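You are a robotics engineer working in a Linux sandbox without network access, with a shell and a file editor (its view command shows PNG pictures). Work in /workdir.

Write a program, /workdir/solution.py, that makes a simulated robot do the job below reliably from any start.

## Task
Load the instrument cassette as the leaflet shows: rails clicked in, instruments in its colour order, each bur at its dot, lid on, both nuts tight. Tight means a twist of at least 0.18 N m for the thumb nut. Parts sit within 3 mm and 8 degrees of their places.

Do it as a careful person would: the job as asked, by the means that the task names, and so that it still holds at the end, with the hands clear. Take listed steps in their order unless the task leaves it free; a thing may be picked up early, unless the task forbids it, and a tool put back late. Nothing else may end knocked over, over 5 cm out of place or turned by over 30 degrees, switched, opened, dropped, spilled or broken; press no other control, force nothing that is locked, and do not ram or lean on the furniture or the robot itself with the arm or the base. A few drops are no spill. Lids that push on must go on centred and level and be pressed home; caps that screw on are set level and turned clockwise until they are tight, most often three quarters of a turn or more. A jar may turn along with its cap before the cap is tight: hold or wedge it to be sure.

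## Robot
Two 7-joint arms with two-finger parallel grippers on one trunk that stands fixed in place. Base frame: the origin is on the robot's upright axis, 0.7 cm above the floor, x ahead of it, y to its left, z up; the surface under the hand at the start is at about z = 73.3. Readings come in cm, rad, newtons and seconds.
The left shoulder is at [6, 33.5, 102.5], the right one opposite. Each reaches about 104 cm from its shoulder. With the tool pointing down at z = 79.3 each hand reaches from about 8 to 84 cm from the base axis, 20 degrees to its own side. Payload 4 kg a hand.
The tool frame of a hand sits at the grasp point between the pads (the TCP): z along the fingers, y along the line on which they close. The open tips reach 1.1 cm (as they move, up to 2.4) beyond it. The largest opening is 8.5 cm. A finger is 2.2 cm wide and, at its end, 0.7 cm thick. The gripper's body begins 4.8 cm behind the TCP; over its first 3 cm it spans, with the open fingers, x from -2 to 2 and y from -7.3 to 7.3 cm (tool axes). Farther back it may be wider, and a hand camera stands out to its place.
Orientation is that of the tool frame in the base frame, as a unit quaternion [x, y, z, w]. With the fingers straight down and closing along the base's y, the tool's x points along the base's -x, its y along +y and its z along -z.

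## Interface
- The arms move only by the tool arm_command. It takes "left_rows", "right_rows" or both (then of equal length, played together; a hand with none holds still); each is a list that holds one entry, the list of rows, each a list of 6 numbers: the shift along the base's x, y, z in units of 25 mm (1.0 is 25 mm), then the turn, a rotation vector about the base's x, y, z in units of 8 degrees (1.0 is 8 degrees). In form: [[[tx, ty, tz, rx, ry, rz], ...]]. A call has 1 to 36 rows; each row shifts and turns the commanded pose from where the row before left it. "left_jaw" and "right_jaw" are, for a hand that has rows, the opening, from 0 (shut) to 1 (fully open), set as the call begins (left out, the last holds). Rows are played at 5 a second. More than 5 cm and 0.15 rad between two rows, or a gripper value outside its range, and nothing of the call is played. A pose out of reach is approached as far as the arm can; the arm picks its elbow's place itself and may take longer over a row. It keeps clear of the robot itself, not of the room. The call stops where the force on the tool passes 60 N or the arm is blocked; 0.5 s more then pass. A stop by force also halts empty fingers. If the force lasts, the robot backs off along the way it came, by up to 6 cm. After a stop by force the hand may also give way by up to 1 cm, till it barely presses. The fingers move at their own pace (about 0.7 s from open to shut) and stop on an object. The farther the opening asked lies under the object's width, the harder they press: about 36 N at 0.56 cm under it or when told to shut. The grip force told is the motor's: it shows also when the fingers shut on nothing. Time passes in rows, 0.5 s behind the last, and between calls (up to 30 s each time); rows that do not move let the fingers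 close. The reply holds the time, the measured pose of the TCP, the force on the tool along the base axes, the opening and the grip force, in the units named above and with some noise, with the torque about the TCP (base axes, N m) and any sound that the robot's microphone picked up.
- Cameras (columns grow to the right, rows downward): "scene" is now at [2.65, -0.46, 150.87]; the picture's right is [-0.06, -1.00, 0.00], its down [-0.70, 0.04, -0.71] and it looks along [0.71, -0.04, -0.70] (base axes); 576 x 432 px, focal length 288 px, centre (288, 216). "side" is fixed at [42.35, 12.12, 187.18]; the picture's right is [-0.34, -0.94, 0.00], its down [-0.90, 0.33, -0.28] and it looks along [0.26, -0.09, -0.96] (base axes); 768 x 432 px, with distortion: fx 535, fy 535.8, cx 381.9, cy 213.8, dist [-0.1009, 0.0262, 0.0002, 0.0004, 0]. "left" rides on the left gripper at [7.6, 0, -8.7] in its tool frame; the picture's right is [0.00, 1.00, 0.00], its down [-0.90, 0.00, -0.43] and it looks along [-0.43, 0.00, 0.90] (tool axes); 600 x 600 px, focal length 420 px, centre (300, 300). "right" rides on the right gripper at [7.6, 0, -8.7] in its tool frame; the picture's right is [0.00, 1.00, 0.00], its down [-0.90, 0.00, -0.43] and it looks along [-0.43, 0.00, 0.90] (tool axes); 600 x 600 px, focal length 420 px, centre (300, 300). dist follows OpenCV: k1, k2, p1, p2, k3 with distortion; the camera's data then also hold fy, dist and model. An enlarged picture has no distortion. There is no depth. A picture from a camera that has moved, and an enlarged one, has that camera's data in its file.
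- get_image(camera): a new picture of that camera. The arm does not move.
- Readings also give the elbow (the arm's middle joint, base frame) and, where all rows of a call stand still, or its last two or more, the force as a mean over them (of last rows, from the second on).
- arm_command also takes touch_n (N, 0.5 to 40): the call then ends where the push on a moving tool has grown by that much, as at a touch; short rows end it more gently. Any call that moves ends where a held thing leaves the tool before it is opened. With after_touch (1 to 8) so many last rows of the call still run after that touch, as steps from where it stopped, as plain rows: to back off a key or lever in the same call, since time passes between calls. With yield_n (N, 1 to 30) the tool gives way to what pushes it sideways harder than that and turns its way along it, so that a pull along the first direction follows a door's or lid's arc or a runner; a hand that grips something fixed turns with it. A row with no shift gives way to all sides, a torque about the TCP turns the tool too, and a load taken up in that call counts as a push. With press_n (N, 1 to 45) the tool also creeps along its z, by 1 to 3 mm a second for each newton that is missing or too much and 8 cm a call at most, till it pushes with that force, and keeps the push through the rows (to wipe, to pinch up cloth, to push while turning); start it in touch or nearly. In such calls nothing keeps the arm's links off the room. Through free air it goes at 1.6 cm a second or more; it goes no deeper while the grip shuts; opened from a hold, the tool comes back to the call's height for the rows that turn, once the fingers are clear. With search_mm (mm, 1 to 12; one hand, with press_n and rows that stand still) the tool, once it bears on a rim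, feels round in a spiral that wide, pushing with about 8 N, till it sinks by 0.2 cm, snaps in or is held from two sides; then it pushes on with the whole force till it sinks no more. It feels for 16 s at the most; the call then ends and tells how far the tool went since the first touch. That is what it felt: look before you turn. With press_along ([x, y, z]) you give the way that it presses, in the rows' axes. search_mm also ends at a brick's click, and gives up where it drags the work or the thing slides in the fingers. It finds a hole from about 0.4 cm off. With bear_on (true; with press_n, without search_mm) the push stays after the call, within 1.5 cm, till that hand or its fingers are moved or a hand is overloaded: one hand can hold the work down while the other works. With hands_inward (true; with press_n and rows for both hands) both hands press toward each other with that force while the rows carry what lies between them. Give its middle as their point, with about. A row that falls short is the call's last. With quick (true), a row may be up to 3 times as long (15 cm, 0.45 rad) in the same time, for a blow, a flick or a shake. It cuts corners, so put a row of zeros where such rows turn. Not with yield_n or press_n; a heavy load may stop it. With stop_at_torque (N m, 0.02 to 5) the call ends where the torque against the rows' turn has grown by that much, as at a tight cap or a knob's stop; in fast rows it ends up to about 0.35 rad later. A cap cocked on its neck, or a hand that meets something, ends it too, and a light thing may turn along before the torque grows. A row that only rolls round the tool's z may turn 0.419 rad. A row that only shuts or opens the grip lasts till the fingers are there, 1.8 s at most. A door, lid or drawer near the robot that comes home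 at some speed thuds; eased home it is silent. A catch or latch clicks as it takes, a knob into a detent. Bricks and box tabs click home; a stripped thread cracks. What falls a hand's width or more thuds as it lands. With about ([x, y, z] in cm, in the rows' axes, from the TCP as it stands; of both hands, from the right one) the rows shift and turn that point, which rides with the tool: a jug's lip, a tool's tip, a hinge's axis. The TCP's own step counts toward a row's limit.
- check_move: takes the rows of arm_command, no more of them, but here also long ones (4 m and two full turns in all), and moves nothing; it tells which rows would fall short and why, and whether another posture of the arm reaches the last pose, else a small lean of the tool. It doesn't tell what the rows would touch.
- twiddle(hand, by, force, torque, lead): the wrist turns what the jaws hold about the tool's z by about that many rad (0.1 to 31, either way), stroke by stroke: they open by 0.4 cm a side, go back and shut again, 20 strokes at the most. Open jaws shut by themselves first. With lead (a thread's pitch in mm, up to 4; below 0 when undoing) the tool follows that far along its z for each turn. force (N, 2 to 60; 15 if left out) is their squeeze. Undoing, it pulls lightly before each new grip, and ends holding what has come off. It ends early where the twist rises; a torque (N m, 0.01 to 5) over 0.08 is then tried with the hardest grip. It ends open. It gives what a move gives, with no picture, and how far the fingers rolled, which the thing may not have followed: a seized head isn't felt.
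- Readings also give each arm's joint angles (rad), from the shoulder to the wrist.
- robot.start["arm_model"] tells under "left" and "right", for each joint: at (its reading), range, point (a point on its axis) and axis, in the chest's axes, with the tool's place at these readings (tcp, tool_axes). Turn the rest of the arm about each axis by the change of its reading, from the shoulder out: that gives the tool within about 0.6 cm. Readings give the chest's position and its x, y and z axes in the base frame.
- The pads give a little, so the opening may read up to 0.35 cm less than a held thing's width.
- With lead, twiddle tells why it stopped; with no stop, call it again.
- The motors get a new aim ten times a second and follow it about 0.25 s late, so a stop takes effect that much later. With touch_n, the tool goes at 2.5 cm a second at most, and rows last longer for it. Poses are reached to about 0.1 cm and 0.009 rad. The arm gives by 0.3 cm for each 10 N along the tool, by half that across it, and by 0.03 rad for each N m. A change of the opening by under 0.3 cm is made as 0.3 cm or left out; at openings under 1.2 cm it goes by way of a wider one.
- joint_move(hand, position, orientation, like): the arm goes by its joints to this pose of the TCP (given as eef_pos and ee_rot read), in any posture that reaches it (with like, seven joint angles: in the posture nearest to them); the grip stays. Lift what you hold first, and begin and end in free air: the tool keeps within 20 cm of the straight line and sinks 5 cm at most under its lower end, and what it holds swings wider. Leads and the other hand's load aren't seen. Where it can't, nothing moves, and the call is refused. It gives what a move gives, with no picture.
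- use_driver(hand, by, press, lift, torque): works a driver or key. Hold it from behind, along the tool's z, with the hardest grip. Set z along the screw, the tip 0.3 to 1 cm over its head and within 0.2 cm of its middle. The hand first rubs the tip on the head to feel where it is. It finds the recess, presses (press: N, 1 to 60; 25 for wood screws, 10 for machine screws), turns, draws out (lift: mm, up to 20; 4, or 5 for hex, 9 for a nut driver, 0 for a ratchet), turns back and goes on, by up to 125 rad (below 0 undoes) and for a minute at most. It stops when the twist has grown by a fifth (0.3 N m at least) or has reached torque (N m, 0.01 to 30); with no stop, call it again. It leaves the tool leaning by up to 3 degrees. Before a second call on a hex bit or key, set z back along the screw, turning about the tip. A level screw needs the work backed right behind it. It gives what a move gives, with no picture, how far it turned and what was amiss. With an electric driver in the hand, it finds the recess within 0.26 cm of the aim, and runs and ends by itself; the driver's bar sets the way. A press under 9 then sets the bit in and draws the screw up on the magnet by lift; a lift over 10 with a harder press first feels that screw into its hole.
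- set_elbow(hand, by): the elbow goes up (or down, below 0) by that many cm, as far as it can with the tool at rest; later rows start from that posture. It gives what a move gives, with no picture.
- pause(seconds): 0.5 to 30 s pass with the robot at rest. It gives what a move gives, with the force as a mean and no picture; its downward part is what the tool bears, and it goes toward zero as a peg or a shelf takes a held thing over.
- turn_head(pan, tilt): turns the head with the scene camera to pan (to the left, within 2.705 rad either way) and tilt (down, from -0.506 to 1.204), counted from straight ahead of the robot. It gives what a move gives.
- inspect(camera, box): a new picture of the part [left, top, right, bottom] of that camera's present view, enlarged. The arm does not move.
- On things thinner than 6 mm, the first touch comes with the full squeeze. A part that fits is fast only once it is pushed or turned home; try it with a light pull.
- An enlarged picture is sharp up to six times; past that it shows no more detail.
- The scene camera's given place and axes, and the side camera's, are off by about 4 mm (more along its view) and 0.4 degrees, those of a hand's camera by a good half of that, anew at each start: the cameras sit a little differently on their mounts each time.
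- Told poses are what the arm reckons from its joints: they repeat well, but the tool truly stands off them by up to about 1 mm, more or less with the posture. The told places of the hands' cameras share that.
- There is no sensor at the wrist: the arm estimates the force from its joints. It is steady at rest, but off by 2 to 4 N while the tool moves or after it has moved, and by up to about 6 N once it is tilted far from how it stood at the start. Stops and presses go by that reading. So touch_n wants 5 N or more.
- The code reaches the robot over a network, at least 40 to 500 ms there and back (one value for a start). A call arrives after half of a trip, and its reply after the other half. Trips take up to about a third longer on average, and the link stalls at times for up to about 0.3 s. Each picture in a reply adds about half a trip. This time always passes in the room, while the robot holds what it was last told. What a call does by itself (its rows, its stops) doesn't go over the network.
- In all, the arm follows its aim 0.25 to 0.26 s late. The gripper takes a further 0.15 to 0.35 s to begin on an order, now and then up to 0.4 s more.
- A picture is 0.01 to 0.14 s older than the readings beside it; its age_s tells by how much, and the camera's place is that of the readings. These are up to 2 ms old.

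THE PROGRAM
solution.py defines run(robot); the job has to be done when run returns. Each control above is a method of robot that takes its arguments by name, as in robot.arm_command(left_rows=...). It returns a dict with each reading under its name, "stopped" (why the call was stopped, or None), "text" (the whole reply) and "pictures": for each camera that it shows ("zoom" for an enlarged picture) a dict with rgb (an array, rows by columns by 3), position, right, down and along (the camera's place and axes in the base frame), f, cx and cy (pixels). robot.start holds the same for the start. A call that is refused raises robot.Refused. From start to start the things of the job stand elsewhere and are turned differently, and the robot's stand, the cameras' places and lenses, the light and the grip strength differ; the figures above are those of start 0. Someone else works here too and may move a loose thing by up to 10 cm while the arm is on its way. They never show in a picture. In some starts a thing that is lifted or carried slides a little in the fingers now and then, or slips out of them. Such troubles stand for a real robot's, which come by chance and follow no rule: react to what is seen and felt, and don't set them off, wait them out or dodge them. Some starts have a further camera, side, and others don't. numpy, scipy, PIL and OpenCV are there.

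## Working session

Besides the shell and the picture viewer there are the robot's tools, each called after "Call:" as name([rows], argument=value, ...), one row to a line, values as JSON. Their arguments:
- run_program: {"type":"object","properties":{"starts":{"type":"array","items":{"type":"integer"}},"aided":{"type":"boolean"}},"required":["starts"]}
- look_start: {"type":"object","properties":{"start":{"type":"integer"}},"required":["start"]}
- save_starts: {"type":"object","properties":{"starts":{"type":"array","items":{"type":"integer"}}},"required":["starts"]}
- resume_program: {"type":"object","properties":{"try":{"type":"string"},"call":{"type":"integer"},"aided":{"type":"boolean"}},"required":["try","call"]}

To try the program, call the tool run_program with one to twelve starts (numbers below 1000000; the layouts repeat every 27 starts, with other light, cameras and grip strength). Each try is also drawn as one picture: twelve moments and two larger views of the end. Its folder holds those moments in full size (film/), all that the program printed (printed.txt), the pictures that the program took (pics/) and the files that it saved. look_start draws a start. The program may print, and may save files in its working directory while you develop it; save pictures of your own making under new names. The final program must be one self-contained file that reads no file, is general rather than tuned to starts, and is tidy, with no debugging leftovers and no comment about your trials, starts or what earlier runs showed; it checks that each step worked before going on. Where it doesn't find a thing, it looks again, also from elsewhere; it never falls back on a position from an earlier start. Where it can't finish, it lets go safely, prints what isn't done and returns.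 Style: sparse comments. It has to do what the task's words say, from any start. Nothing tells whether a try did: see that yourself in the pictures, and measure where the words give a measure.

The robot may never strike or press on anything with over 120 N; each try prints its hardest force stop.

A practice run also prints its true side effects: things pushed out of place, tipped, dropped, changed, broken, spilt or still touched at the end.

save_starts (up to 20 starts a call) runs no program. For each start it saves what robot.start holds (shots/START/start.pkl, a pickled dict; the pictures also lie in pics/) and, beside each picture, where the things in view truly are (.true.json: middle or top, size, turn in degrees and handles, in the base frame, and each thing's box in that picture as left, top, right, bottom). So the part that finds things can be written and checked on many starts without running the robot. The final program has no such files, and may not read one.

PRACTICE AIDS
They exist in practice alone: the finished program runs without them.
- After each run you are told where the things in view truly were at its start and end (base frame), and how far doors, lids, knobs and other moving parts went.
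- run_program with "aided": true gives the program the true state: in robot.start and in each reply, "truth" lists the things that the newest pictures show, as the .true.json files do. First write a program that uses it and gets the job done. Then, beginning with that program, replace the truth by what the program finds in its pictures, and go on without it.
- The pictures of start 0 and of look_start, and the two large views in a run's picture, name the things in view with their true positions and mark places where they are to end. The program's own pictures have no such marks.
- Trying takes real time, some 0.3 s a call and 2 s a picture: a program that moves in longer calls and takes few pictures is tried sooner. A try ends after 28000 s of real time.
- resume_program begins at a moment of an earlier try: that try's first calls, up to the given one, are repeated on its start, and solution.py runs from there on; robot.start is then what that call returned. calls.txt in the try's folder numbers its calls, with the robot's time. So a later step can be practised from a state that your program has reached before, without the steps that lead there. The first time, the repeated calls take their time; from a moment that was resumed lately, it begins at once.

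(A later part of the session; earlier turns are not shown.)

```bash
cd /workdir; cat src/h_job.py
```

```text
# ---------------------------------------------------------------- the job

ATTEMPTS = 15
EMPTY = .1                                        # the opening of fingers that hold nothing


class Job:
    def __init__(self, robot):
        self.cell = Cell(robot)
        self.troubles = (Setback, robot.Refused)

    def take(self, part, plan):
        cell, arm, grasp = self.cell, plan.arm, plan.grasp
        arm.travel(raised(plan.tool, HOVER), max(grasp['opening'], 3.5))
        view = arm.camera.look(part.centre, 2 * part.shape.radius + 3)
        if part is cell.lid:
            pose = fit_grid(view, part.pose, LID_TOP)
            share = pose is not None
        else:
            pose, share = fit(part.shape, part.pose, [view], (.2, .2, .03, 0, 0, 1.5), shift(*part.centre),
                              [(shape, raised(pose, -.2)) for shape, pose in cell.obstacles(part)])
        if share < .55:
            raise Setback(f'the {part.name} is no longer where it was')
        part.pose = pose
        tool = pose @ grasp['pose']
        arm.move(raised(tool, 1.5), pace=.3, **arm.jaw(grasp['opening']))
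        arm.push(raised(tool, -part.dip), pace=.3, touch_n=8)
        if arm.tool[2, 3] - tool[2, 3] > .3:
            raise Setback(f'the fingers met something on the way to the {part.name}')
        arm.set_opening(0)
        if abs(arm.opening - grasp['width'] + .1) > .35 or arm.opening < EMPTY:
            raise Setback(f'the fingers did not close on the {part.name}')
        x, _, z = (inv(arm.tool) @ tool)[:3, 3]
        arm.held, arm.grip = part, shift(x, 0, z) @ inv(grasp['pose'])
        arm.move(raised(tool, 1.5), pace=.4)

    def put_down(self, arm, goal):
        tool = goal @ inv(arm.grip)
        arm.travel(raised(tool, 1.5))
        arm.push(raised(tool, -.25), pace=.3, touch_n=8)
        self.let_go(arm)

    @staticmethod
    def let_go(arm):
        arm.held.pose, arm.held = arm.tool @ arm.grip, None
        arm.set_opening(arm.opening + RELEASE)
        arm.move(raised(arm.aim, 2), pace=.5)
        arm.rise()

    def roll(self, arm, start, end):
        arm.travel(raised(start, 1), 0)
        arm.push(raised(start, -.3))
        arm.push(raised(end, -.3))
        arm.move(raised(end, .5), pace=.2)
        arm.rise()

    def views_of(self, part, pose, arm):
        """Views of the part by both hands, brought into line by the thing that it goes on."""
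        cell, base = self.cell, self.cell.base_of(part)
        views = []
        for eye in (arm, arm.other):
            motion = cell.register(eye, base)
            if motion is None:
                continue
            if eye is arm:
                seen = inv(motion) @ base.pose
                cell.move_work(inv(motion) @ cell.cassette.pose)
                motion = base.pose @ inv(seen)
            views.append(eye.camera.look(apply(pose, [part.shape.middle])[0], 2 * part.shape.radius + 3).moved(motion))
        if not views:
            raise Setback(f'the {base.name} is not in sight')
        return views

    def measure_grip(self, arm, motion):
        """Finds how the part sits in the fingers."""
        cell, part = self.cell, arm.held
        pose = arm.tool @ arm.grip
        if part is cell.lid:
            pose = fit_grid(arm.other.camera.look(pose[:3, 3] + LID_TOP * UP, 26).moved(motion), pose, LID_TOP)
        else:
            views, blockers = self.views_of(part, pose, arm), cell.obstacles()
            fits = [fit(part.shape, pose, views, (.2, .1, .2, 1.5, 4, 1.5), arm.tool @ shift(0, 0, 2), blockers)]
            if fits[0][1] < .85:
                fits += [fit(part.shape, pose, views, (.5, .15, .5, 3, 15, 3), arm.tool @ shift(0, 0, 2), blockers)
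                         for _ in range(2)]
            pose, share = best_of(fits)
            pose = pose if share > .5 else None
        if pose is None:
            raise Setback(f'the {part.name} cannot be made out in the fingers')
        arm.grip = inv(arm.tool) @ pose

    def insert(self, part, plan):
        cell, arm = self.cell, plan.arm
        seat = inv(cell.cassette.pose) @ raised(plan.goal, -part.let_go)

        def tool_at(height):
            return raised(cell.cassette.pose @ seat, height) @ inv(arm.grip)

        def height():
            return arm.tool[2, 3] - tool_at(0)[2, 3]

        motion = cell.register(arm.other, cell.base_of(part))
        if motion is None and part is cell.lid:
            raise Setback('the cassette is not in sight')
        arm.travel(tool_at(part.entry + 1))
        for _ in range(3):
            self.measure_grip(arm, motion)
            if not Planner(cell, part).clear(tool_at(part.let_go)[None], arm.opening, -.1)[0]:
                raise Setback(f'the {part.name} has slid in the fingers')
            arm.move(tool_at(part.entry + .6), pace=.3)
            arm.move(tool_at(part.entry + .25), pace=.2)
            inside = max(part.entry - .5, -.1)
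            arm.push(tool_at(inside), pace=.12)
            for radius in (.12, .25):
                if height() > max(inside, 0) + .27:
                    arm.push(*shift(*lathe((-.05, radius), sides=8).T) @ arm.aim, arm.aim, pace=.1)
            if height() < max(inside, 0) + .27:
                arm.push(tool_at(part.let_go or -.2), pace=.15)
                if not isinstance(part, Bur) or height() < part.let_go + .3:
                    break
            arm.move(tool_at(part.entry + 1), pace=.4)
        else:
            raise Setback(f'the {part.name} does not go into its seat')
        if isinstance(part, Nut):
            arm.twiddle(3)
        elif not part.let_go:
            arm.press(part.force)
        self.let_go(arm)

    def tighten(self, part, arm):
        """Runs the nut down till the twist rises, then measures the twist that it holds."""
        place = shift(*part.centre[:2], self.cell.seat_of(part)[2, 3])
        grasps = part.grasps[:len(ALL_ROUND)]
        tools, opening = place @ grasps['pose'], grasps[0]['opening']
        tool = tools[np.argmin(Planner.effort(arm, tools) + .1 * abs(arm.posture(tools)[0][:, 6]))]
        for _ in range(6):
            arm.travel(tool, opening)
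            if arm.twiddle(20):
                break
        arm.travel(tool, opening)
        self.cell.fast = self.twist(arm) > TIGHT
        arm.set_opening(opening)
        arm.rise()

    def twist(self, arm):
        """The torque that shut fingers keep up while they turn past one lobe, less what is read with open ones."""
        def torques(steps):
            for _ in range(steps):
                arm.push(arm.aim @ turn('z', 2), pace=.1)
                yield arm.reading('ft_torque')[2]

        idle = np.mean([*torques(7)])
        arm.set_opening(0)
        return np.convolve([*torques(18)], np.ones(6) / 6, 'valid').max() - idle

    def push_home(self, part, arm):
        """Presses on the part's top with shut fingers."""
        top = part.shape.points[:, 2].max()
        for x in part.press_at:
            table = from_above(0, 0, top, 0, places=(x,), yaws=ALL_ROUND if isinstance(part, Round) else (0, 180))
            tools = part.pose @ table['pose']
            costs = table['cost'] + Planner.effort(arm, tools) + apart(tools, arm.aim)[1] / 200
            tool = tools[np.argmin(costs + 5 * ~Planner(self.cell, part).clear(raised(tools, -part.let_go), 0))]
            arm.travel(raised(tool, 1), 0)
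            arm.push(raised(tool, -.5), pace=.3)
            arm.press(part.force)
            arm.rise()

    def check(self, part, arm):
        """How far the part still stands above its seat, or None if it is not in it."""
        cell, seat = self.cell, self.cell.seat_of(part)
        if part is cell.lid:
            cell.go_over(arm, part.centre, 28, apply(seat, LID.points))
            pose = fit_grid(arm.camera.look(part.centre, 28), seat, LID_TOP)
            share = pose is not None
        else:
            pose, share = fit(part.shape, raised(seat, .1), self.views_of(part, seat, arm), (.1, .1, .25, 1.5, 1.5, .5),
                              blockers=cell.obstacles(part))
        if share < .5:
            return None
        aside, above, angle = cell.offset(part, pose)
        if aside > part.slack or angle > 7:
            return None
        part.pose = pose
        return above

    def secure(self, part, arm):
        """Takes a part that is in its seat home, if it is not yet; tells whether it is."""
        for _ in range(4):
            above = self.check(part, arm)
            if isinstance(part, Rail) and self.cell.fast:
                return True
            if above is None:
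                return False
            if above < part.leeway and (self.cell.fast or not part.locks):
                return True
            (self.tighten if isinstance(part, Nut) else self.push_home)(part, arm)
        return False

    def make_room(self, part):
        """Lays aside a loose neighbour that keeps the fingers from the part; tells whether there was one."""
        cell = self.cell
        gaps = {other: part.shape.gap(part.pose[None], other.shape, other.pose)[0] for other in cell.parts
                if other is not part and other.pose is not None and (other in cell.instruments or not other.seated)}
        for other in sorted((other for other in gaps if gaps[other] < 1.2), key=gaps.get):
            cell.locate(other)
            plan = Planner(cell, other).staged(other.pose)
            if plan:
                other.seated = False
                self.take(other, plan)
                self.put_down(plan.arm, plan.goal)
                return True
        return False

    def load(self, part):
        """Takes the part to its seat, or a stage nearer to it; tells whether it is there."""
        cell = self.cell
        if part.seat is None:
            cell.read_dots()
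        cell.locate(part)
        if np.less(cell.offset(part, part.pose), (.6, part.entry + .3, 10)).all():
            if self.secure(part, cell.nearest_arm(part.centre)):
                return True
        planner = Planner(cell, part)
        plan = planner.best()
        if plan is None:
            if not self.make_room(part):
                self.roll(*planner.stroke())
            return False
        if not plan.final:
            self.take(part, plan)
            self.put_down(plan.arm, plan.goal)
            return False
        hover = raised(plan.goal, part.entry + 1 - part.let_go)
        cell.post_watcher(plan.arm, np.array([plan.tool, hover @ plan.grasp['pose']]), part, hover)
        self.take(part, plan)
        self.insert(part, plan)
        return self.secure(part, plan.arm)

    def set_aside(self, arm):
        """Lays what the hand holds on a bare place the way it lay before, or else back where it was."""
        part = arm.held
        lying = turn('z', ALL_ROUND) @ shift(*-part.centre) @ part.pose
        lying = raised(lying, -np.minimum(part.shape.lowest(lying), gripper(arm.opening).lowest(lying @ inv(arm.grip))))
        goals = np.concatenate([[part.pose], *(place @ lying for place in Planner(self.cell, part).free_places())])
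        tools = goals @ inv(arm.grip)
        costs = Planner.effort(arm, tools) + np.dot((.02, .005), apart(tools, arm.aim))
        self.put_down(arm, goals[np.argmin(np.r_[20, costs[1:]])])

    def free_hands(self):
        cell = self.cell
        for arm in cell.arms:
            if part := arm.held:
                pose = arm.tool @ arm.grip
                if arm.opening < EMPTY:
                    part.pose, arm.held = raised(pose, cell.table + .5 - part.shape.lowest(pose)), None
                elif part.seat is not None and np.less(cell.offset(part, pose)[:2], (.6, part.entry + cell.fast)).all():
                    self.let_go(arm)
                else:
                    self.set_aside(arm)
            if gripper(arm.opening).lowest(arm.tool) < cell.travel_height - 2:
                arm.set_opening(arm.opening + RELEASE)
                arm.rise()

    def persist(self, what, step, *arguments):
        """Repeats the step till it tells of success, and sorts things out after each setback."""
        cell, doubt = self.cell, False
        for arm in cell.arms:
            arm.shunned.clear()
        for _ in range(ATTEMPTS):
            try:
                if doubt:
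                    self.free_hands()
                    cell.follow_cassette()
                    doubt = False
                if step(*arguments):
                    return
            except self.troubles as trouble:
                print(f'{what}: {trouble}'[:90])
                doubt, (arm, goal) = True, cell.last_goal
                arm.shunned.append(goal)
        raise Setback(f'no success with the {what}')

    def review(self):
        """Looks over the loose contents before they are covered."""
        cell, arm = self.cell, self.cell.arms[1]
        cell.go_over(arm, cell.cassette.centre, 28, apply(cell.cassette.pose, CASSETTE.points))
        cell.post_watcher(arm, np.array([arm.aim] * 2), cell.block, raised(cell.block.pose, 2))
        for part in (cell.block, *cell.instruments, *cell.burs):
            above = self.check(part, arm)
            part.seated = above is not None and above < 1.5 * part.leeway
            part.pose = cell.seat_of(part)
        return True

    def load_all(self, parts):
        while part := next((part for part in parts if not part.seated), None):
            self.cell.fast = False
            self.persist(part.name, self.load, part)
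            part.seated, part.pose = True, self.cell.seat_of(part)

    def work(self):
        cell = self.cell
        self.persist('survey', cell.survey)
        contents = [*cell.rails, cell.block, *cell.instruments, *cell.burs]
        self.load_all(contents)
        self.persist('review', self.review)
        self.load_all([*contents, cell.lid, *cell.nuts])

    def withdraw(self):
        self.free_hands()
        for arm in self.cell.arms:
            arm.travel(arm.home)
        return True


def run(robot):
    job = Job(robot)
    for stage in (job.work, lambda: job.persist('withdrawal', job.withdraw)):
        try:
            stage()
        except Setback as trouble:
            print(f'Gave up: {trouble}.')
    missing = [part.name for part in job.cell.parts if not part.seated]
    print(f'Not done: {", ".join(missing)}.' if missing else 'The cassette is loaded and closed.')
```

```bash
cd /workdir; cat src/f_cell.py
```

```text
# ---------------------------------------------------------------- the workplace: finding things

ROUGH_TABLE = 73.3
PRINTED_HUES = {'red': (-15, 13), 'orange': (15, 35), 'yellow': (38, 65), 'green': (85, 150), 'purple': (240, 300)}
DOT_TINTS = {'grey': (.93, .94, .98), 'gold': (1.09, .91, .47), 'white': (1.27, 1.25, 1.26),
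             'brown': (.74, .52, .46), 'pink': (1.2, .84, .99), 'black': (.4, .4, .41)}


class Cell:
    """What is known of the table and the things on it, and how it is found out."""

    def __init__(self, robot):
        self.robot, self.readings = robot, dict(robot.start)
        self.arms = [Arm(self, 'left'), Arm(self, 'right')]
        self.head = Camera(self, 'scene')
        self.table = ROUGH_TABLE
        self.surveyed = False
        self.fast = False                         # the part in work was heard to click in, or felt to be tight
        self.last_goal = None                     # the arm that travelled last, and where to
        self.cassette, self.leaflet = Thing('cassette', CASSETTE), Thing('leaflet', LEAFLET)
        self.boards = [Thing('plain board', PLAIN_BOARD), Thing('tool board', TOOL_BOARD)]
        self.rails = [Rail('right rail', -RAIL_Y), Rail('left rail', RAIL_Y)]
        self.block, self.lid = Block(), Lid()
        self.instruments = [Instrument(colour) for colour in PRINTED_HUES]
        self.burs = [Bur(colour) for colour in BURS]
        self.nuts = [Nut('left nut', STUD_Y), Nut('right nut', -STUD_Y)]

    @property
    def parts(self):
        return [*self.rails, self.block, *self.instruments, *self.burs, self.lid, *self.nuts]

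    @property
    def travel_height(self):
        return self.table + 8

    def call(self, control, **arguments):
        reply = getattr(self.robot, control)(**arguments)
        self.readings.update(reply)
        for sound in re.findall('snap|click|pop', str(reply.get('heard'))):
            self.fast = sound != 'pop'
        return reply

    def obstacles(self, *but):
        but += tuple(arm.held for arm in self.arms)
        return [(thing.shape, thing.pose) for thing in [self.cassette, self.leaflet, *self.boards, *self.parts]
                if thing.pose is not None and thing not in but]

    def tall_things(self):
        return [] if self.leaflet.pose is None else [(LEAFLET, self.leaflet.pose)]

    def nearest_arm(self, point):
        return min(self.arms, key=lambda arm: norm(point - arm.shoulder))

    def best_stance(self, arm, poses, costs, points, obstacles, others=None):
        """The cheapest tool pose that shows the arm the points and keeps it off these postures of the other."""
        joints, strain = arm.posture(poses)
        costs = costs + strain + .4 * abs(joints - arm.joints).max(1)
        if others is not None:
            costs += (np.maximum(0, ELBOW_ROOM + 10 - arm.room(joints, others)) / 3) ** 2
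        hand = gripper(arm.opening)
        costs[hand.lowest(poses) < self.travel_height - 1] = np.inf
        best, least = None, np.inf
        for i in np.argsort(costs)[:400]:
            if costs[i] >= least:
                break
            camera = poses[i] @ CAMERA
            local = apply(inv(camera), points)
            hidden = (abs(local[:, :2]) > .68 * local[:, 2:]).any(1)
            for shape, pose in [(hand, poses[i]), *obstacles]:
                hidden |= shape.hides(pose, camera[:3, 3], points)
            if costs[i] + 6 * hidden.mean() < least and arm.clearance(poses[i:i + 1], obstacles)[0] > 3:
                best, least = poses[i], costs[i] + 6 * hidden.mean()
        if best is None:
            raise Setback('there is no place to look from')
        return best

    @staticmethod
    def stances(target, distances, elevations):
        """Tool poses whose cameras have the target in the part of the picture that the fingers leave free."""
        distance, elevation, azimuth, roll = every(distances, elevations, ALL_ROUND, ALL_ROUND[::2])
        cameras = (shift(*target) @ turn('z', azimuth) @ turn('y', 90 - elevation) @ DOWN @ shift(0, 0, -distance)
                   @ turn('z', roll) @ turn('x', -12))
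        return cameras @ inv(CAMERA), abs(distance / distances[0] - 1) * 3 + abs(elevation - elevations[0]) / 20

    def go_over(self, arm, target, distance, points=None):
        poses, costs = self.stances(target, (distance, 1.2 * distance), (90, 80, 70, 60, 50))
        points = [target] if points is None else points
        arm.travel(self.best_stance(arm, poses, costs, points, self.tall_things()), FULL_OPENING)

    def survey(self):
        for arm in self.arms:
            arm.travel(arm.home)
        overview = self.find_boards()
        self.cassette.pose = shift(*np.mean([board.pose[:3, 3] for board in self.boards], axis=0))
        for arm, board in zip(self.arms, self.boards):
            self.cassette.pose = self.find_cassette(arm, self.cassette.pose)
            self.calibrate(arm)
            self.find_leaflet(overview)
            self.survey_board(board)
        self.read_leaflet()
        self.surveyed = True
        return True

    def find_boards(self):
        pan, tilt = self.readings['head pan, tilt']
        for aside in (0, .35, -.35):
            if aside:
                self.call('turn_head', pan=pan + aside, tilt=tilt)
            plane = self.head.look().footprint(self.table + 1)[0]
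            view = self.head.look(plane[:3, 3] + (5, 0, 0), 140)
            scale, reach = 5, 70
            wood = np.uint8(likeness(view.flatten(plane, reach, scale), 'wood') > .5)
            wood = cv2.morphologyEx(cv2.medianBlur(wood, 5), cv2.MORPH_CLOSE, np.ones((3 * scale,) * 2))
            squares = [plane @ shift(x / scale - reach, y / scale - reach, -1) @ turn('z', (45 - angle) % 90 - 45)
                       for (y, x), sides, angle in map(cv2.minAreaRect, cv2.findContours(
                           wood, cv2.RETR_EXTERNAL, cv2.CHAIN_APPROX_SIMPLE)[0])
                       if 20 * scale < min(sides) and max(sides) < 33 * scale]
            if len(squares) >= 2:
                squares = sorted(squares, key=lambda pose: apart(pose, plane)[0])[:2]
                for board, pose in zip(self.boards, sorted(squares, key=lambda pose: -pose[1, 3])):
                    board.pose = pose
                return view
        raise Setback('the boards with the parts are not in sight')

    def find_cassette(self, arm, near):
        """Looks around till it has measured the cassette, or its lid on it, from right above."""
        places = [shift(x, y, 0) @ near for x, y in ((0, 0), (-10, 0), (0, -10), (0, 10), (8, 0))] * 2
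        for _ in range(len(places)):
            place = places.pop(0)
            self.go_over(arm, place[:3, 3], 30, apply(place, box(11, 11, 0)))
            view = arm.camera.look()
            for reach, height in itertools.product((13, 20), (FLOOR, RIM + LID_TOP)[:1 + self.surveyed]):
                pose = fit_grid(view, place, height, reach=reach)
                if pose is not None and abs(pose[2, 3] - self.table) < (.6 if self.surveyed else 3):
                    if apart(pose, place)[0] < 2:
                        return pose
                    places.insert(0, levelled(pose))
                    break
        raise Setback('the cassette is not in sight')

    def calibrate(self, arm):
        """Corrects the camera's mount, so that it shows the fingers where they are and the cassette level."""
        tool, camera = arm.tool, arm.camera
        views = [camera.look(apply(tool, [(0, 4.5 * side, .2)])[0], 5.5) for side in (1, -1)]
        for view in views:
            view.blockers = []
        seen, share = best_of(fit(pads(arm.opening), tool @ shift(0, 0, z), views, (.25, .25, .3, 0, 0, 0))
                              for z in np.linspace(-1, 1, 7))
        if share < .7:
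            raise Setback(f'the {arm.name} camera does not show its fingers')
        tip = apply(tool, [UP])[0]
        level = frame(Rotation.from_rotvec(np.cross(self.cassette.pose[:3, 2], UP)), tip) @ shift(*-tip)
        change = level @ tool @ inv(seen)
        camera.correction = camera.correction @ inv(views[0].pose) @ change @ views[0].pose
        self.cassette.pose = levelled(change @ self.cassette.pose)
        self.table = self.cassette.pose[2, 3]

    def find_leaflet(self, view):
        foot = shift(*self.cassette.pose[:3, 3] + (24, 0, .3))
        starts = foot @ shift(0, np.arange(-10, 11, 4), 0) @ turn('y', 30)
        self.leaflet.pose = best_of(fit(LEAFLET, start, [view], (4, 5, .1, 0, 1.5, 6), foot) for start in starts)[0]

    def read_leaflet(self):
        """Gives each instrument its notch, from the colour bars in the leaflet's fourth picture."""
        panel, scale = self.leaflet.pose @ shift(0, 13.5, 13.5) @ turn('y', 90), 16
        for arm in (*self.arms, None):
            flat = self.head.look(panel[:3, 3], 30).flatten(panel, 8, scale)
            hue, saturation, _ = cv2.split(cv2.cvtColor(flat, cv2.COLOR_RGB2HSV))
            bars = [ndimage.gaussian_filter(np.float32(((hue - low) % 360 < high - low) & (saturation > .22)),
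                                            (.3 * scale, 1.5 * scale))
                    for low, high in (PRINTED_HUES[part.colour] for part in self.instruments)]
            places = np.array([np.unravel_index(bar.argmax(), bar.shape) for bar in bars]) / scale
            order = np.argsort(places[:, 0])
            if min(bar.max() for bar in bars) > .08 and (abs(np.diff(places[order], axis=0) - (.65, 0)) < (.4, 1.5)).all():
                self.instruments = [self.instruments[i] for i in order]
                for notch, part in zip(range(2, -3, -1), self.instruments):
                    part.seat = shift(RAIL_X + notch * NOTCH_PITCH, 0, FLOOR + 1.15) @ turn('z', 90)
                return
            if arm:
                arm.travel(arm.home)
        raise Setback('the leaflet cannot be read')

    def read_dots(self):
        """Gives each bur its hole, from the dots on the block."""
        block, arm = self.block, self.nearest_arm(self.boards[1].centre)
        dots, beside = (np.transpose(every(BLOCK_HOLES, y, 1.5)) for y in (.75, -.7))
        for distance in (24, 30, 38):
            self.go_over(arm, block.centre, distance, apply(raised(block.pose, .2), dots))
            view = arm.camera.look(block.centre, 17)
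            pose = fit(BLOCK, block.pose, [view], (.2, .2, .2, .5, .5, .5))[0]
            tints = np.array([view.tint(dot, .2).ravel() / view.tint(blue, .2).ravel()[2]
                              for dot, blue in zip(apply(pose, dots), apply(pose, beside))])
            misses = ((np.array([DOT_TINTS[part.colour] for part in self.burs])[:, None] - tints) ** 2).sum(2)
            burs, holes = linear_sum_assignment(misses)
            if np.sort(misses[burs, holes])[-2] < .12:
                for part, hole in zip(self.burs, holes):
                    part.seat = block.seat @ shift(BLOCK_HOLES[hole], 0, .3)
                return
        raise Setback('the dots on the block cannot be told apart')

    def survey_board(self, board):
        """Measures the board, and looks on and around it for the parts whose places are not known."""
        arm = self.arms[self.boards.index(board)]
        board.pose[2, 3] = self.table
        self.go_over(arm, board.centre, 38, apply(board.pose, box(16, 16, 0)))
        view = arm.camera.look()
        board.pose = best_of(fit(board.shape, board.pose, [view], (off, off, .05, 0, 0, 2 * off))
                             for off in (.5, 1, 1, 4, 4))[0]
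        for part in self.parts:
            if part.pose is None and part not in self.burs:
                pose = self.guess(part, [view], board.centre)[0]
                if pose is not None and apart(pose, board.pose)[0] < 30:
                    part.pose = pose
        if board.shape is TOOL_BOARD:
            views = [arm.camera.look(place, 24) for place in apply(board.pose, [(10, 8, 1), (10, -8, 1)])]
            board.pose = fit(TOOL_BOARD, board.pose, views, (.15, .15, .02, 0, 0, .4))[0]
            for part in self.burs:
                if part.pose is None:
                    part.pose = best_of(self.guess(part, [view], board.centre) for view in views)[0]
                    self.settle(part, view.eye, 1.5)

    def starts(self, part, view):
        """Rough poses at which the view may show the part, each with its spread, its axes and what hides it."""
        shape = part.shape
        if part.pose is not None and part.seat is not None and self.offset(part, part.pose)[0] < 1:
            yield raised(self.seat_of(part), .4), (.2, .2, .4, *[10 / shape.radius] * 3), None, self.obstacles(part)
        if isinstance(part, Bur):
            spots = spot_burs(view.without(self.obstacles(*self.boards, *self.burs)), shape, self.table + 1.1)
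            if view.shows(apply(self.cassette.pose, lathe((RIM, 0), (RIM, 6)))).any():
                spots += spot_burs(view.without(self.tall_things()), shape, self.table + RIM)
            for pose in spot_upright(view, shape, self.boards[1].pose):
                if self.has_colour(part, pose, view):
                    yield pose, (.2, .2, .1, 1.5, 1.5, 0), None, [(TOOL_BOARD, self.boards[1].pose)]
        else:
            twins = [other for other in self.parts if other is not part and other.shape is shape and other.pose is not None]
            spots = [spot for spot in spot_patches(view, shape, self.table + shape.centres[0, 2] + 1)
                     if all(norm(twin.centre[:2] - spot[:2, 3]) > 2 for twin in twins)]
        for spot, lying in itertools.product(spots, part.lies):
            lying, ray = lying @ shift(*-(shape.centres[0] if shape is NUT else shape.middle)), spot[:3, 3] - view.eye
            spot = shift(*ray / ray[2] * min(0, self.table + .8 - shape.lowest(spot @ lying))) @ spot
            yield spot @ lying, part.spread, spot, ()

    @staticmethod
    def has_colour(part, pose, view):
        head = apply(pose, part.shape.centres[:1])
        if not view.shows(head)[0]:
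            return False
        tint = view.tint(head[0], .4)
        shade = 'black' if tint.max() < .45 else 'grey' if tint.max() < .93 else 'white'
        return likeness(tint, part.colour).item() > .4 and part.colour not in {'black', 'grey', 'white'} - {shade}

    def guess(self, part, views, near):
        """The part's pose from one view or two, or None, and how good a find it is."""
        view, best, most = views[0], None, 0
        if part is self.lid:
            for spot in spot_patches(view, LID, self.table + 5):
                start = raised(spot, -4.6) @ turn('z', -90 if spot[1, 0] > 0 else 90)
                pose = fit_grid(view, start, LID_TOP)
                if pose is not None and apart(pose, start)[0] < 3:
                    return pose, 1
            return best, most
        for start, *hints in [*self.starts(part, view)] * len(views):
            pose, share = fit(part.shape, start, views, *hints)
            oddness = max(0, abs(part.shape.lowest(pose) - self.table - .4) - .8) + (part.steady and pose[2, 2] < .8)
            merit = share - .003 * norm(apply(start, [part.shape.middle]) - near) - .07 * min(oddness, 2)
            if share > part.least_share and merit > most and (part not in self.burs or self.has_colour(part, pose, view)):
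                best, most = part.tidy(pose), merit
        return best, most

    def examine(self, part):
        """Measures the part, about where it is believed to be, from two places of a camera."""
        arm, size = self.nearest_arm(part.centre), 2 * part.shape.radius + 4
        corners = apply(part.pose, part.shape.points[::5])
        self.go_over(arm, part.centre, max(22, 1.1 * size), corners)
        view, board = arm.camera.look(part.centre, size), self.boards[1]
        if part in self.burs and part.shape.gap(part.pose[None], TOOL_BOARD, board.pose)[0] < 3:
            seen = fit(TOOL_BOARD, board.pose, [arm.camera.look()], (.4, .4, .02, 0, 0, 1), shift(*part.centre))
            board.pose = best_of([seen, (board.pose, .65)])[0]
        pose = self.guess(part, [view], part.centre)[0]
        if pose is None:
            part.pose = self.guess(part, [arm.camera.look(part.centre, size + 20)], part.centre)[0]
            return False
        part.pose = pose
        if part is not self.lid:
            angle, length = every(ALL_ROUND, (11, 8))
            steps = turn('z', heading(pose[:3, part.long_axis]) + angle)[:, :3, 0] * length[:, None]
            costs = abs(np.cos(np.radians(angle))) * 1.5 - length / 5
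            arm.travel(self.best_stance(arm, shift(*steps.T) @ arm.aim, costs, apply(raised(pose, .3), part.shape.points[::5]),
                                        self.obstacles(part)))
            part.pose = self.guess(part, [view, arm.camera.look(part.centre, size)], part.centre)[0]
        self.settle(part, view.eye, .5)
        return part.pose is not None

    def settle(self, part, eye, most):
        """Moves the part along the line of sight onto the table or a board, by so much at most."""
        if part.pose is None:
            return
        points, ray = apply(part.pose, part.shape.points), eye - part.centre
        ground = np.full(len(points), self.table)
        for board in self.boards:
            *outline, half_height = board.shape.halves[0]
            ground += 2 * half_height * (abs(apply(inv(board.pose), points)[:, :2]) + .3 < outline).all(1)
        sunk = (ground - points[:, 2]).max()
        if -.3 < sunk < most:
            part.pose = shift(*sunk * ray / ray[2]) @ part.pose

    def locate(self, part):
        board = self.boards[part in (self.block, *self.instruments, *self.burs)]
        near = board.centre if part.pose is None else part.centre
        for _ in range(3):
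            if part.pose is not None and self.examine(part):
                return
        part.pose = None
        if norm(near - board.centre) < 22:
            self.survey_board(board)
        if part.pose is None or not self.examine(part):
            self.search(part, near)

    def search(self, part, near):
        middle = np.mean([board.centre for board in self.boards], axis=0)
        places = middle + np.transpose(every((-22, -4, 14), np.arange(-50, 51, 20), 0))
        for place in [near, *sorted(places, key=lambda place: norm(place - near))]:
            arm = self.nearest_arm(place)
            self.go_over(arm, place, 32, place + box(10, 10, 0))
            part.pose = self.guess(part, [arm.camera.look(place, 26 + 2 * part.shape.radius)], place)[0]
            if part.pose is not None and self.examine(part):
                return
        raise Setback(f'the {part.name} is not in sight')

    def base_of(self, part):
        """The thing against which the part's place is measured."""
        return self.block if part in self.burs else self.lid if part in self.nuts else self.cassette

    def seat_of(self, part):
        """The part's final pose; of equal ones, the nearest."""
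        seats = self.cassette.pose @ part.seat @ part.symmetries
        return seats[apart(seats, part.pose)[1].argmin()]

    def offset(self, part, pose):
        """How far from its seat that pose is: sideways, upward at its highest end, and in angle."""
        error = inv(self.seat_of(part)) @ pose
        ends = apply(error, part.shape.points) - part.shape.points
        angle = np.degrees(np.arccos(min(1, error[2, 2]))) if isinstance(part, Round) else apart(error, np.eye(4))[1]
        return norm(apply(error, [part.shape.middle])[0, :2]), ends[:, 2].max(), angle

    def move_work(self, pose):
        """The cassette is now at that pose, with all that is in it."""
        motion = levelled(pose) @ inv(self.cassette.pose)
        for thing in [self.cassette, *(part for part in self.parts if part.seated)]:
            thing.pose = motion @ thing.pose

    def follow_cassette(self):
        if self.surveyed:
            self.move_work(self.find_cassette(self.nearest_arm(self.cassette.centre), self.cassette.pose))

    def register(self, arm, base):
        """The motion that takes the base from where the arm's camera shows it to where it is believed to be."""
        if base is self.block:
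            held = [body for arm in self.arms for body in arm.obstacles()[1:]]
            seen, share = fit(BLOCK, base.pose, [arm.camera.look(base.centre, 18)], (.2, .2, .15, .3, .3, .5),
                              blockers=self.obstacles(base) + held)
            seen = seen if share > .55 else None
        else:
            seen = fit_grid(arm.camera.look(base.centre, 25), base.pose, LID_TOP if base is self.lid else FLOOR)
        if seen is None:
            return None
        if norm((seen - base.pose)[:2, 3]) > .65 or np.greater(apart(seen, base.pose), (1.2, 3)).any():
            raise Setback('the cassette has moved')
        return base.pose @ inv(seen)

    def post_watcher(self, holder, tools, part, pose):
        """Sets the other hand's camera on the part, as the holder will have it at the last of these tool poses."""
        watcher = holder.other
        points = apply(pose, np.transpose(every(0, 0, (.1, .6, 1.2, 1.8))) if isinstance(part, Round) else part.shape.points)
        target = points.mean(0)
        poses, costs = self.stances(target, (30, 38), (45, 35, 55))
        poses, costs = np.concatenate([[watcher.aim], poses]), np.r_[-.5, costs]
        rays = (poses @ CAMERA)[:, :3, 3] - target
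        costs += 4 * (1 - norm(np.cross(unit(rays), unit((tools[-1] @ CAMERA)[:3, 3] - target)), axis=1))
        costs += np.maximum(0, (watcher.side * tools[:, 1, 3]).max() - watcher.side * poses[:, 1, 3]) / 20
        costs[(norm(rays, axis=1) > 44) | (abs(unit(rays)[:, 2] - .68) > .2)] = np.inf
        stance = self.best_stance(watcher, poses, costs, points, [*self.obstacles(part), (gripper(2), tools[-1])],
                                  np.linspace(*holder.posture(tools)[0], 5))
        if (stance != watcher.aim).any():
            watcher.travel(stance, FULL_OPENING)
```

```bash
cd /workdir; cat src/a_geometry.py src/b_shapes.py; cat exp/dev.py exp/full.py; cat build.sh
```

```text
"""Loads the instrument cassette as its leaflet shows.

Lengths are in cm, angles in degrees (joints in rad), poses are 4x4 matrices in the base frame.
"""
import copy
import itertools
import re
from dataclasses import dataclass

import cv2
import numpy as np
from scipy import ndimage
from scipy.optimize import least_squares, linear_sum_assignment
from scipy.spatial import cKDTree
from scipy.spatial.transform import Rotation, Slerp

inv, norm = np.linalg.inv, np.linalg.norm
UP = np.array([0, 0, 1.])


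class Setback(Exception):
    """A step did not go as planned; it may be tried again."""


# ---------------------------------------------------------------- geometry

def shift(x, y, z):
    offset = np.stack(np.broadcast_arrays(x, y, z), -1)
    pose = np.tile(np.eye(4), offset.shape[:-1] + (1, 1))
    pose[..., :3, 3] = offset
    return pose


def turn(axis, degrees):
    angle = np.radians(degrees)
    i, j = {'x': (1, 2), 'y': (2, 0), 'z': (0, 1)}[axis]
    pose = shift(0 * angle, 0, 0)
    pose[..., i, i] = pose[..., j, j] = np.cos(angle)
    pose[..., j, i], pose[..., i, j] = np.sin(angle), -np.sin(angle)
    return pose


def frame(rotation, place):
    pose = shift(*np.moveaxis(np.asarray(place), -1, 0))
    pose[..., :3, :3] = rotation.as_matrix()
    return pose


def nudge(step):
    """The pose for a shift and a rotation vector, six numbers in all."""
    return frame(Rotation.from_rotvec(step[3:], degrees=True), step[:3])


def raised(pose, height):
    return shift(0, 0, height) @ pose


def apply(pose, points):
    return np.asarray(points) @ pose[..., :3, :3].swapaxes(-1, -2) + pose[..., None, :3, 3]


def unit(vectors):
    return vectors / (norm(vectors, axis=-1, keepdims=True) + 1e-9)


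def heading(vector):
    return np.degrees(np.arctan2(vector[1], vector[0]))


def levelled(pose):
    return shift(*pose[:3, 3]) @ turn('z', heading(pose[:3, 0]))


def apart(a, b):
    """Distance and angle between poses."""
    cosine = ((a[..., :3, :3] * b[..., :3, :3]).sum((-1, -2)) - 1) / 2
    return norm(a[..., :3, 3] - b[..., :3, 3], axis=-1), np.degrees(np.arccos(np.clip(cosine, -1, 1)))


def every(*choices):
    return [grid.ravel() for grid in np.meshgrid(*choices, indexing='ij')]


DOWN = turn('x', 180)


def box(x, y, z):
    """Corners of a box; each extent is a pair of bounds or half a width."""
    return np.array(list(itertools.product(*((-a, a) if np.isscalar(a) else a for a in (x, y, z)))), float)


def lathe(*profile, sides=24):
    """Points of a body of revolution about z, from pairs of height and radius."""
    angles = np.arange(sides) * 2 * np.pi / sides
    return np.array([(r * np.cos(a), r * np.sin(a), z) for z, r in profile for a in angles])


class Shape:
    """A rigid body of convex pieces, each a colour and its corner points."""

    def __init__(self, *pieces):
        self.pieces = pieces
        self.points = np.vstack([points for _, points in pieces])
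        low, high = (np.array([bound(points, 0) for _, points in pieces]) for bound in (np.min, np.max))
        self.centres, self.halves = (high + low) / 2, (high - low) / 2
        self.middle, self.radius = (high.max(0) + low.min(0)) / 2, norm(high.max(0) - low.min(0)) / 2

    def lowest(self, poses):
        return (poses[..., 2, :3] @ self.points.T).min(-1) + poses[..., 2, 3]

    def gap(self, poses, other, other_pose):
        """Clearance from another shape at each pose, by separating axes of the pieces' boxes."""
        gaps = norm(apply(poses, [self.middle])[:, 0] - apply(other_pose, [other.middle]), axis=1)
        gaps -= self.radius + other.radius
        near = gaps < 5
        u, v = np.broadcast_arrays(poses[near, :3, :3].swapaxes(1, 2), other_pose[:3, :3].T)
        axes = unit(np.concatenate([u, v, np.cross(u[:, :, None], v[:, None]).reshape(-1, 9, 3) + 1e-6], 1))
        spans = []
        for shape, pose in ((self, poses[near]), (other, other_pose)):
            local = axes @ pose[..., :3, :3]
            spans.append(np.float32([local @ shape.centres.T + axes @ pose[..., :3, 3:], abs(local) @ shape.halves.T]))
        a, b = spans[0][..., None], spans[1][..., None, :]
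        gaps[near] = (abs(a[0] - b[0]) - a[1] - b[1]).max(1).min((1, 2))
        return gaps

    def hides(self, pose, eyes, points):
        """Whether the pieces' boxes stand between the eyes and the points."""
        eyes, points = (apply(inv(pose), np.atleast_2d(a))[:, None] for a in (eyes, points))
        ray = points - eyes + 1e-9
        middle, half = (self.centres - eyes) / ray, self.halves / abs(ray)
        enter, leave = (middle - half).max(-1), (middle + half).min(-1)
        return ((enter < leave) & (enter > .05) & (enter < .995)).any(-1)


# ---------------------------------------------------------------- the hand and the parts

FULL_OPENING = 8.5


def fingertip(opening):
    """How far the fingertips reach beyond the TCP."""
    return np.sqrt(5.75 ** 2 - (opening / 2 - .57) ** 2) - 3.35


def gripper(opening):
    half, tip = opening / 2, fingertip(opening)
    finger = [box(1.1, (half, half + .7), (tip - 3.8, tip)),
              box(.7, (half, half + 1.35), (tip - 3.8, tip - .9)),
              box(1.5, (half, half + 2.2), (tip - 5, tip - 3.3)),
              box(2, (half, half + 3.6), (tip - 6.5, tip - 4.1)),
              box(2, (0, max(half + 3.2, 6.2)), (-9.5, tip - 6))]
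    body = [box(3.8, 3.8, (-20, -6.4)), box((3, 10), 1.4, (-11.5, -8.3)), box((-5.5, 0), 2, (-12.5, -8)),
            box((0, 8.5), 4.6, (-16.5, -13.4)), box(5, 5, (-36, -14))]
    return Shape(*(('black', piece) for piece in finger + [piece * (1, -1, 1) for piece in finger] + body))


def pads(opening):
    """The finger pads as the hand's camera sees them, with rounded tips."""
    arc, tip = np.linspace(0, np.pi / 2, 5), fingertip(opening) + .12
    profile = [*zip(.68 + .4 * np.cos(arc), tip - .4 + .4 * np.sin(arc)), (1.08, tip - 3.75)]
    pad = np.array([(side * x, opening / 2 + y, z) for x, z in profile for side in (1, -1) for y in (.02, .69)])
    return Shape(('any', pad), ('any', pad * (1, -1, 1)))


def bur(colour, *head):
    return Shape((colour, lathe(*head)), ('any', lathe((0, .08), (.06, .135), (1.9, .135), sides=12)))


def instrument(colour):
    along_x = turn('y', 90)
    return Shape((colour, apply(along_x, lathe((-5.47, .35), (-4.8, .5), (4.8, .5), (5.47, .35)))),
                 (None, box(8.6, .35, .15)))


def tooth(x0, x1):
    return np.vstack([box((x0, x1), .6, (.65, 1.55)), box((x0 + .18, x1 - .18), .6, (1.55, 1.8))])


def prism(corners, z):
    return np.array([(x, y, height) for x, y in corners for height in z])


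def walls(x, y, z, thick):
    return [(None, piece * (side, side, 1)) for side in (1, -1)
            for piece in (box((x - thick, x), y, z), box(x, (y - thick, y), z))]


NOTCH_PITCH, HOLE_PITCH, DOT_PITCH, DOT_COUNT = 2.25, 2.1, .8, np.array([18, 22])
FLOOR, RIM, STUD_TOP, LID_TOP = .5, 1.7, 3.6, 3.4
RAIL_X, RAIL_Y, BLOCK_X, BLOCK_Y, STUD_Y, RACK_X = -1.69, 4, 5.8, -.4, 12.1, 11.2
THREAD_PITCH, TIGHT = 1, .18                      # of the nuts, in mm and N m

CASSETTE = Shape((None, box(8, 9.6, (0, FLOOR))), (None, box(1.4, 7, (0, .8)) + (BLOCK_X, BLOCK_Y, 0)),
                 *((None, box(6, .9, (0, .8)) + (RAIL_X, y, 0)) for y in (RAIL_Y, -RAIL_Y)),
                 *walls(8, 9.6, (0, RIM), .3),
                 *((None, box(1.2, (9.6 * side, 13.3 * side), (0, RIM))) for side in (1, -1)),
                 *((None, box(.3, .3, (RIM, STUD_TOP)) + (0, STUD_Y * side, 0)) for side in (1, -1)))
LID = Shape(('teal', box(.7, 2.5, (LID_TOP, 5.1))), (None, box(8, 9.6, (0, LID_TOP))), (None, box(1.2, 13.3, (0, .3))))
RAIL = Shape(('teal', np.vstack([box(5.7, .6, (.15, .65)), box(5.55, .45, (0, .15))])),
             *(('teal', tooth(max(x - .6, -5.7), min(x + .6, 5.7))) for x in np.arange(-2.5, 3) * NOTCH_PITCH))
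BLOCK_HOLES = 5.65 - HOLE_PITCH * np.arange(6)
BLOCK = Shape(('blue', prism([(6.7, 1.1), (6.7, -1.1), (-6.7, -1.1), (-6.7, .3), (-5.9, 1.1)], (0, 1.5))),
              *(('mark', lathe((1.5, .26)) + (x, .75, 0)) for x in BLOCK_HOLES))
NUT = Shape(('blue', lathe((2.8, 1.26), (4, 1.26))), ('any', lathe((0, .65), (2.8, .65))), ('mark', lathe((4, .35))))
LEAFLET = Shape(('any', box((0, .1), 21, (0, 29.8))))
PLAIN_BOARD = Shape(('wood', box(13.47, 13.33, (0, .8))))
TOOL_BOARD = Shape(*PLAIN_BOARD.pieces, ('mark', box(1.1, 12.6, (.8, 2)) + (RACK_X, 0, 0)),
                   *((None, box((-12.5, 6.5), (y - .5, y + .5), (.8, 1.5))) for y in (-.5, 7.5)),
                   *((None, box(.2, .5, (1.5, 2.4)) + (x + side, y, 0))
                     for x, side, y in zip(*every(range(-11, 6, 4), (-.8, .8), (-.5, 7.5)))))
BURS = {
    'grey': bur('grey', (1.93, .28), (2.13, .5), (2.95, .45), (3.45, .22), (3.51, .1)),
    'gold': bur('gold', (1.92, .25), (2.07, .5), (3.38, .5), (3.56, .33)),
    'white': bur('white', (1.86, .22), (2.22, .41), (2.95, .52), (3.31, .45), (3.48, .2)),
    'brown': bur('brown', (1.84, .45), (1.93, .65), (3.13, .65), (3.43, .48), (3.58, .18)),
    'pink': bur('pink', (1.87, .38), (1.97, .55), (3.12, .55), (3.41, .39), (3.47, .2)),
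    'black': bur('black', (1.89, .35), (1.99, .5), (2.78, .5), (3.33, .3), (3.54, .1)),
}


import pickle, time, traceback, functools
OUT = open('out.txt', 'w'); LOG = []; FITS = []; TRUTH = {}; DEPTH = [0]; NPIC = [0]
np.set_printoptions(precision=2, suppress=True, linewidth=200)
def say(*a): print(' ' * DEPTH[0], *a, file=OUT, flush=True)
def vec(T): return None if T is None else ' '.join(f'{x:.2f}' for x in T[:3, 3]) + ' |' + ' '.join(f'{x:.1f}' for x in Rotation.from_matrix(T[:3, :3]).as_euler('xyz', degrees=True))
import warnings; warnings.filterwarnings('ignore', 'Gimbal')
def short(a):
    if isinstance(a, np.ndarray) and a.shape == (4, 4): return '<' + vec(a) + '>'
    if isinstance(a, Plan): return f"Plan({a.arm.name} c{a.cost:.1f} w{a.grasp['width']:.1f} g<{vec(a.grasp['pose'])}> t<{vec(a.tool)}> to<{vec(a.goal @ a.grasp['pose'])}>)"
    if hasattr(a, 'name'): return a.name
    if isinstance(a, View): return f'V{a.id}'
    if isinstance(a, (list, tuple)): return '[' + ','.join(map(short, a[:4])) + ']'
    if isinstance(a, (float, np.floating)): return f'{a:.2f}'
    return str(a)[:50].replace('\n', '')
def rel(c, h):
    a = c.arms[h == 'right']
    if a.held is None or a.held.seat is None: return ''
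    X = inv(c.cassette.pose @ a.held.seat) @ a.tool @ a.grip
    return 'rel ' + vec(X) if norm(X[:3, 3]) < 5 else ''
_call = Cell.call
def call(s, name, **k):
    t = time.time(); r = _call(s, name, **k)
    T = {}
    for x in r.get('truth') or []: T.setdefault(x['name'], []).append(x)
    TRUTH.update(T)
    LOG.append((len(LOG) + 1, name, k, '', {a: b for a, b in s.readings.items() if a not in ('pictures', 'arm_model')}, time.time() - t))
    if name in ('inspect', 'get_image'): NPIC[0] += 1
    else:
        h = k.get('hand') or ('left' if 'left_rows' in k else 'right')
        ex = [l for l in r['text'].split('\n') if not l.startswith(('left_', 'right_', 'time', 'chest', 'head pan', 'left joints', 'right joints')) and 'mean' not in l]
        say(f'  #{len(LOG)} {s.readings["time"]:.0f}s', h[0], *(f'{a.replace(h + "_", "")}={len(b[0]) if a.endswith("rows") else short(b)}' for a, b in k.items()), np.array(r.get(h + '_eef_pos')), 'F', np.array(r.get(h + '_contact_force')), 'w', r.get(h + '_gripper_width'), r.get(h + '_grip_force'), rel(s, h), *ex)
    return r
Cell.call = call
_vi = View.__init__
def vi(s, picture, white, *a): _vi(s, picture, white, *a); s.id = NPIC[0] - 1; s.white = white
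View.__init__ = vi
def pack(v): return dict(id=v.id, white=v.white, pose=v.pose, blockers=[(b.pieces, p) for b, p in v.blockers])
_fit = fit
def fit(shape, pose, views, spread, axes=None, blockers=()):
    r = _fit(shape, pose, views, spread, axes, blockers)
    FITS.append(dict(call=len(LOG), shape=shape.pieces, pose=pose, views=[pack(v) for v in views], spread=spread, axes=axes, blockers=[(b.pieces, p) for b, p in blockers], out=r))
    say(f'    ~fit{len(FITS) - 1}', shape.pieces[0][0], short(views), short(r))
    return r
_fg = fit_grid
def fit_grid(view, pose, height, **k):
    r = _fg(view, pose, height, **k)
    FITS.append(dict(call=len(LOG), grid=height, pose=pose, views=[pack(view)], k=k, out=r))
    say(f'  grid{len(FITS) - 1}', short(view), short(r), '' if r is None else 'd' + short(inv(pose) @ r))
    return r
def trace(cls, *names):
    for n in names:
        if not hasattr(cls, n): continue
        def w(f, n=n):
            @functools.wraps(f)
            def g(s, *a, **k):
                say('>', n, *(short(x) for x in a if hasattr(x, 'name'))); DEPTH[0] += 1; t = time.time()
                try: r = f(s, *a, **k)
                except Setback as e: say('!! Setback', e); raise
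                finally: DEPTH[0] -= 1
                if r is not None: say('<', n, short(r), f'{time.time() - t:.1f}s')
                return r
            return g
        setattr(cls, n, w(getattr(cls, n)))
NAMES={'grey bur':'tapered bur','gold bur':'diamond bur','white bur':'ceramic bur','brown bur':'coarse sanding bur','pink bur':'fine sanding bur','black bur':'polishing bur','lid':'cassette lid','bur block':'bur block','red instrument':'blunt probe','yellow instrument':'small curette','green instrument':'groove file','purple instrument':'edge lifter','orange instrument':'packing spatula'}
trace(Cell, 'survey', 'examine', 'read_leaflet', 'read_dots', 'post_watcher', 'search', 'survey_board')
trace(Planner, 'best', 'stroke')
trace(Cell, 'offset')
if 'Job' in globals(): trace(Job, *[n for n, f in vars(Job).items() if not n.startswith('_') and n not in ('persist', 'load_all', 'work') and type(f).__name__ == 'function'])
def dump():
    pickle.dump(LOG, open('log.pkl', 'wb')); pickle.dump(FITS, open('fits.pkl', 'wb'))
def guarded(f):
    def run(robot):
        try: f(robot)
        except Exception: say(traceback.format_exc()); print(traceback.format_exc()[-400:])
        finally: dump()
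    return run

_persist = Job.persist
def persist(s, what, step, *a):
    try: _persist(s, what, step, *a)
    except Setback:
        if 'bur' not in what.split()[-1]: raise
        s.free_hands(); s.cell.burs.remove(a[0]); print('SKIPPED', what); a[0].pose = s.cell.cassette.pose @ a[0].seat
Job.persist = persist
_search = Cell.search; SEARCHED = []
def search(s, part, near):
    if SEARCHED.count(part) >= 1: raise Setback('no second search')
    try: _search(s, part, near)
    except Setback: SEARCHED.append(part); raise
Cell.search = search
#!/bin/sh
# ./build.sh            -> dev build of the real run();  ./build.sh exp/x.py -> dev build with experiment's run();  ./build.sh final
cd /workdir
if [ "$1" = final ]; then cat src/[a-z]_*.py > solution.py
else (cat src/[a-z]_*.py exp/dev.py $1; echo; echo 'run = guarded(run)') > solution.py; fi
python3 -c "compile(open('solution.py').read(),'solution.py','exec')"
```

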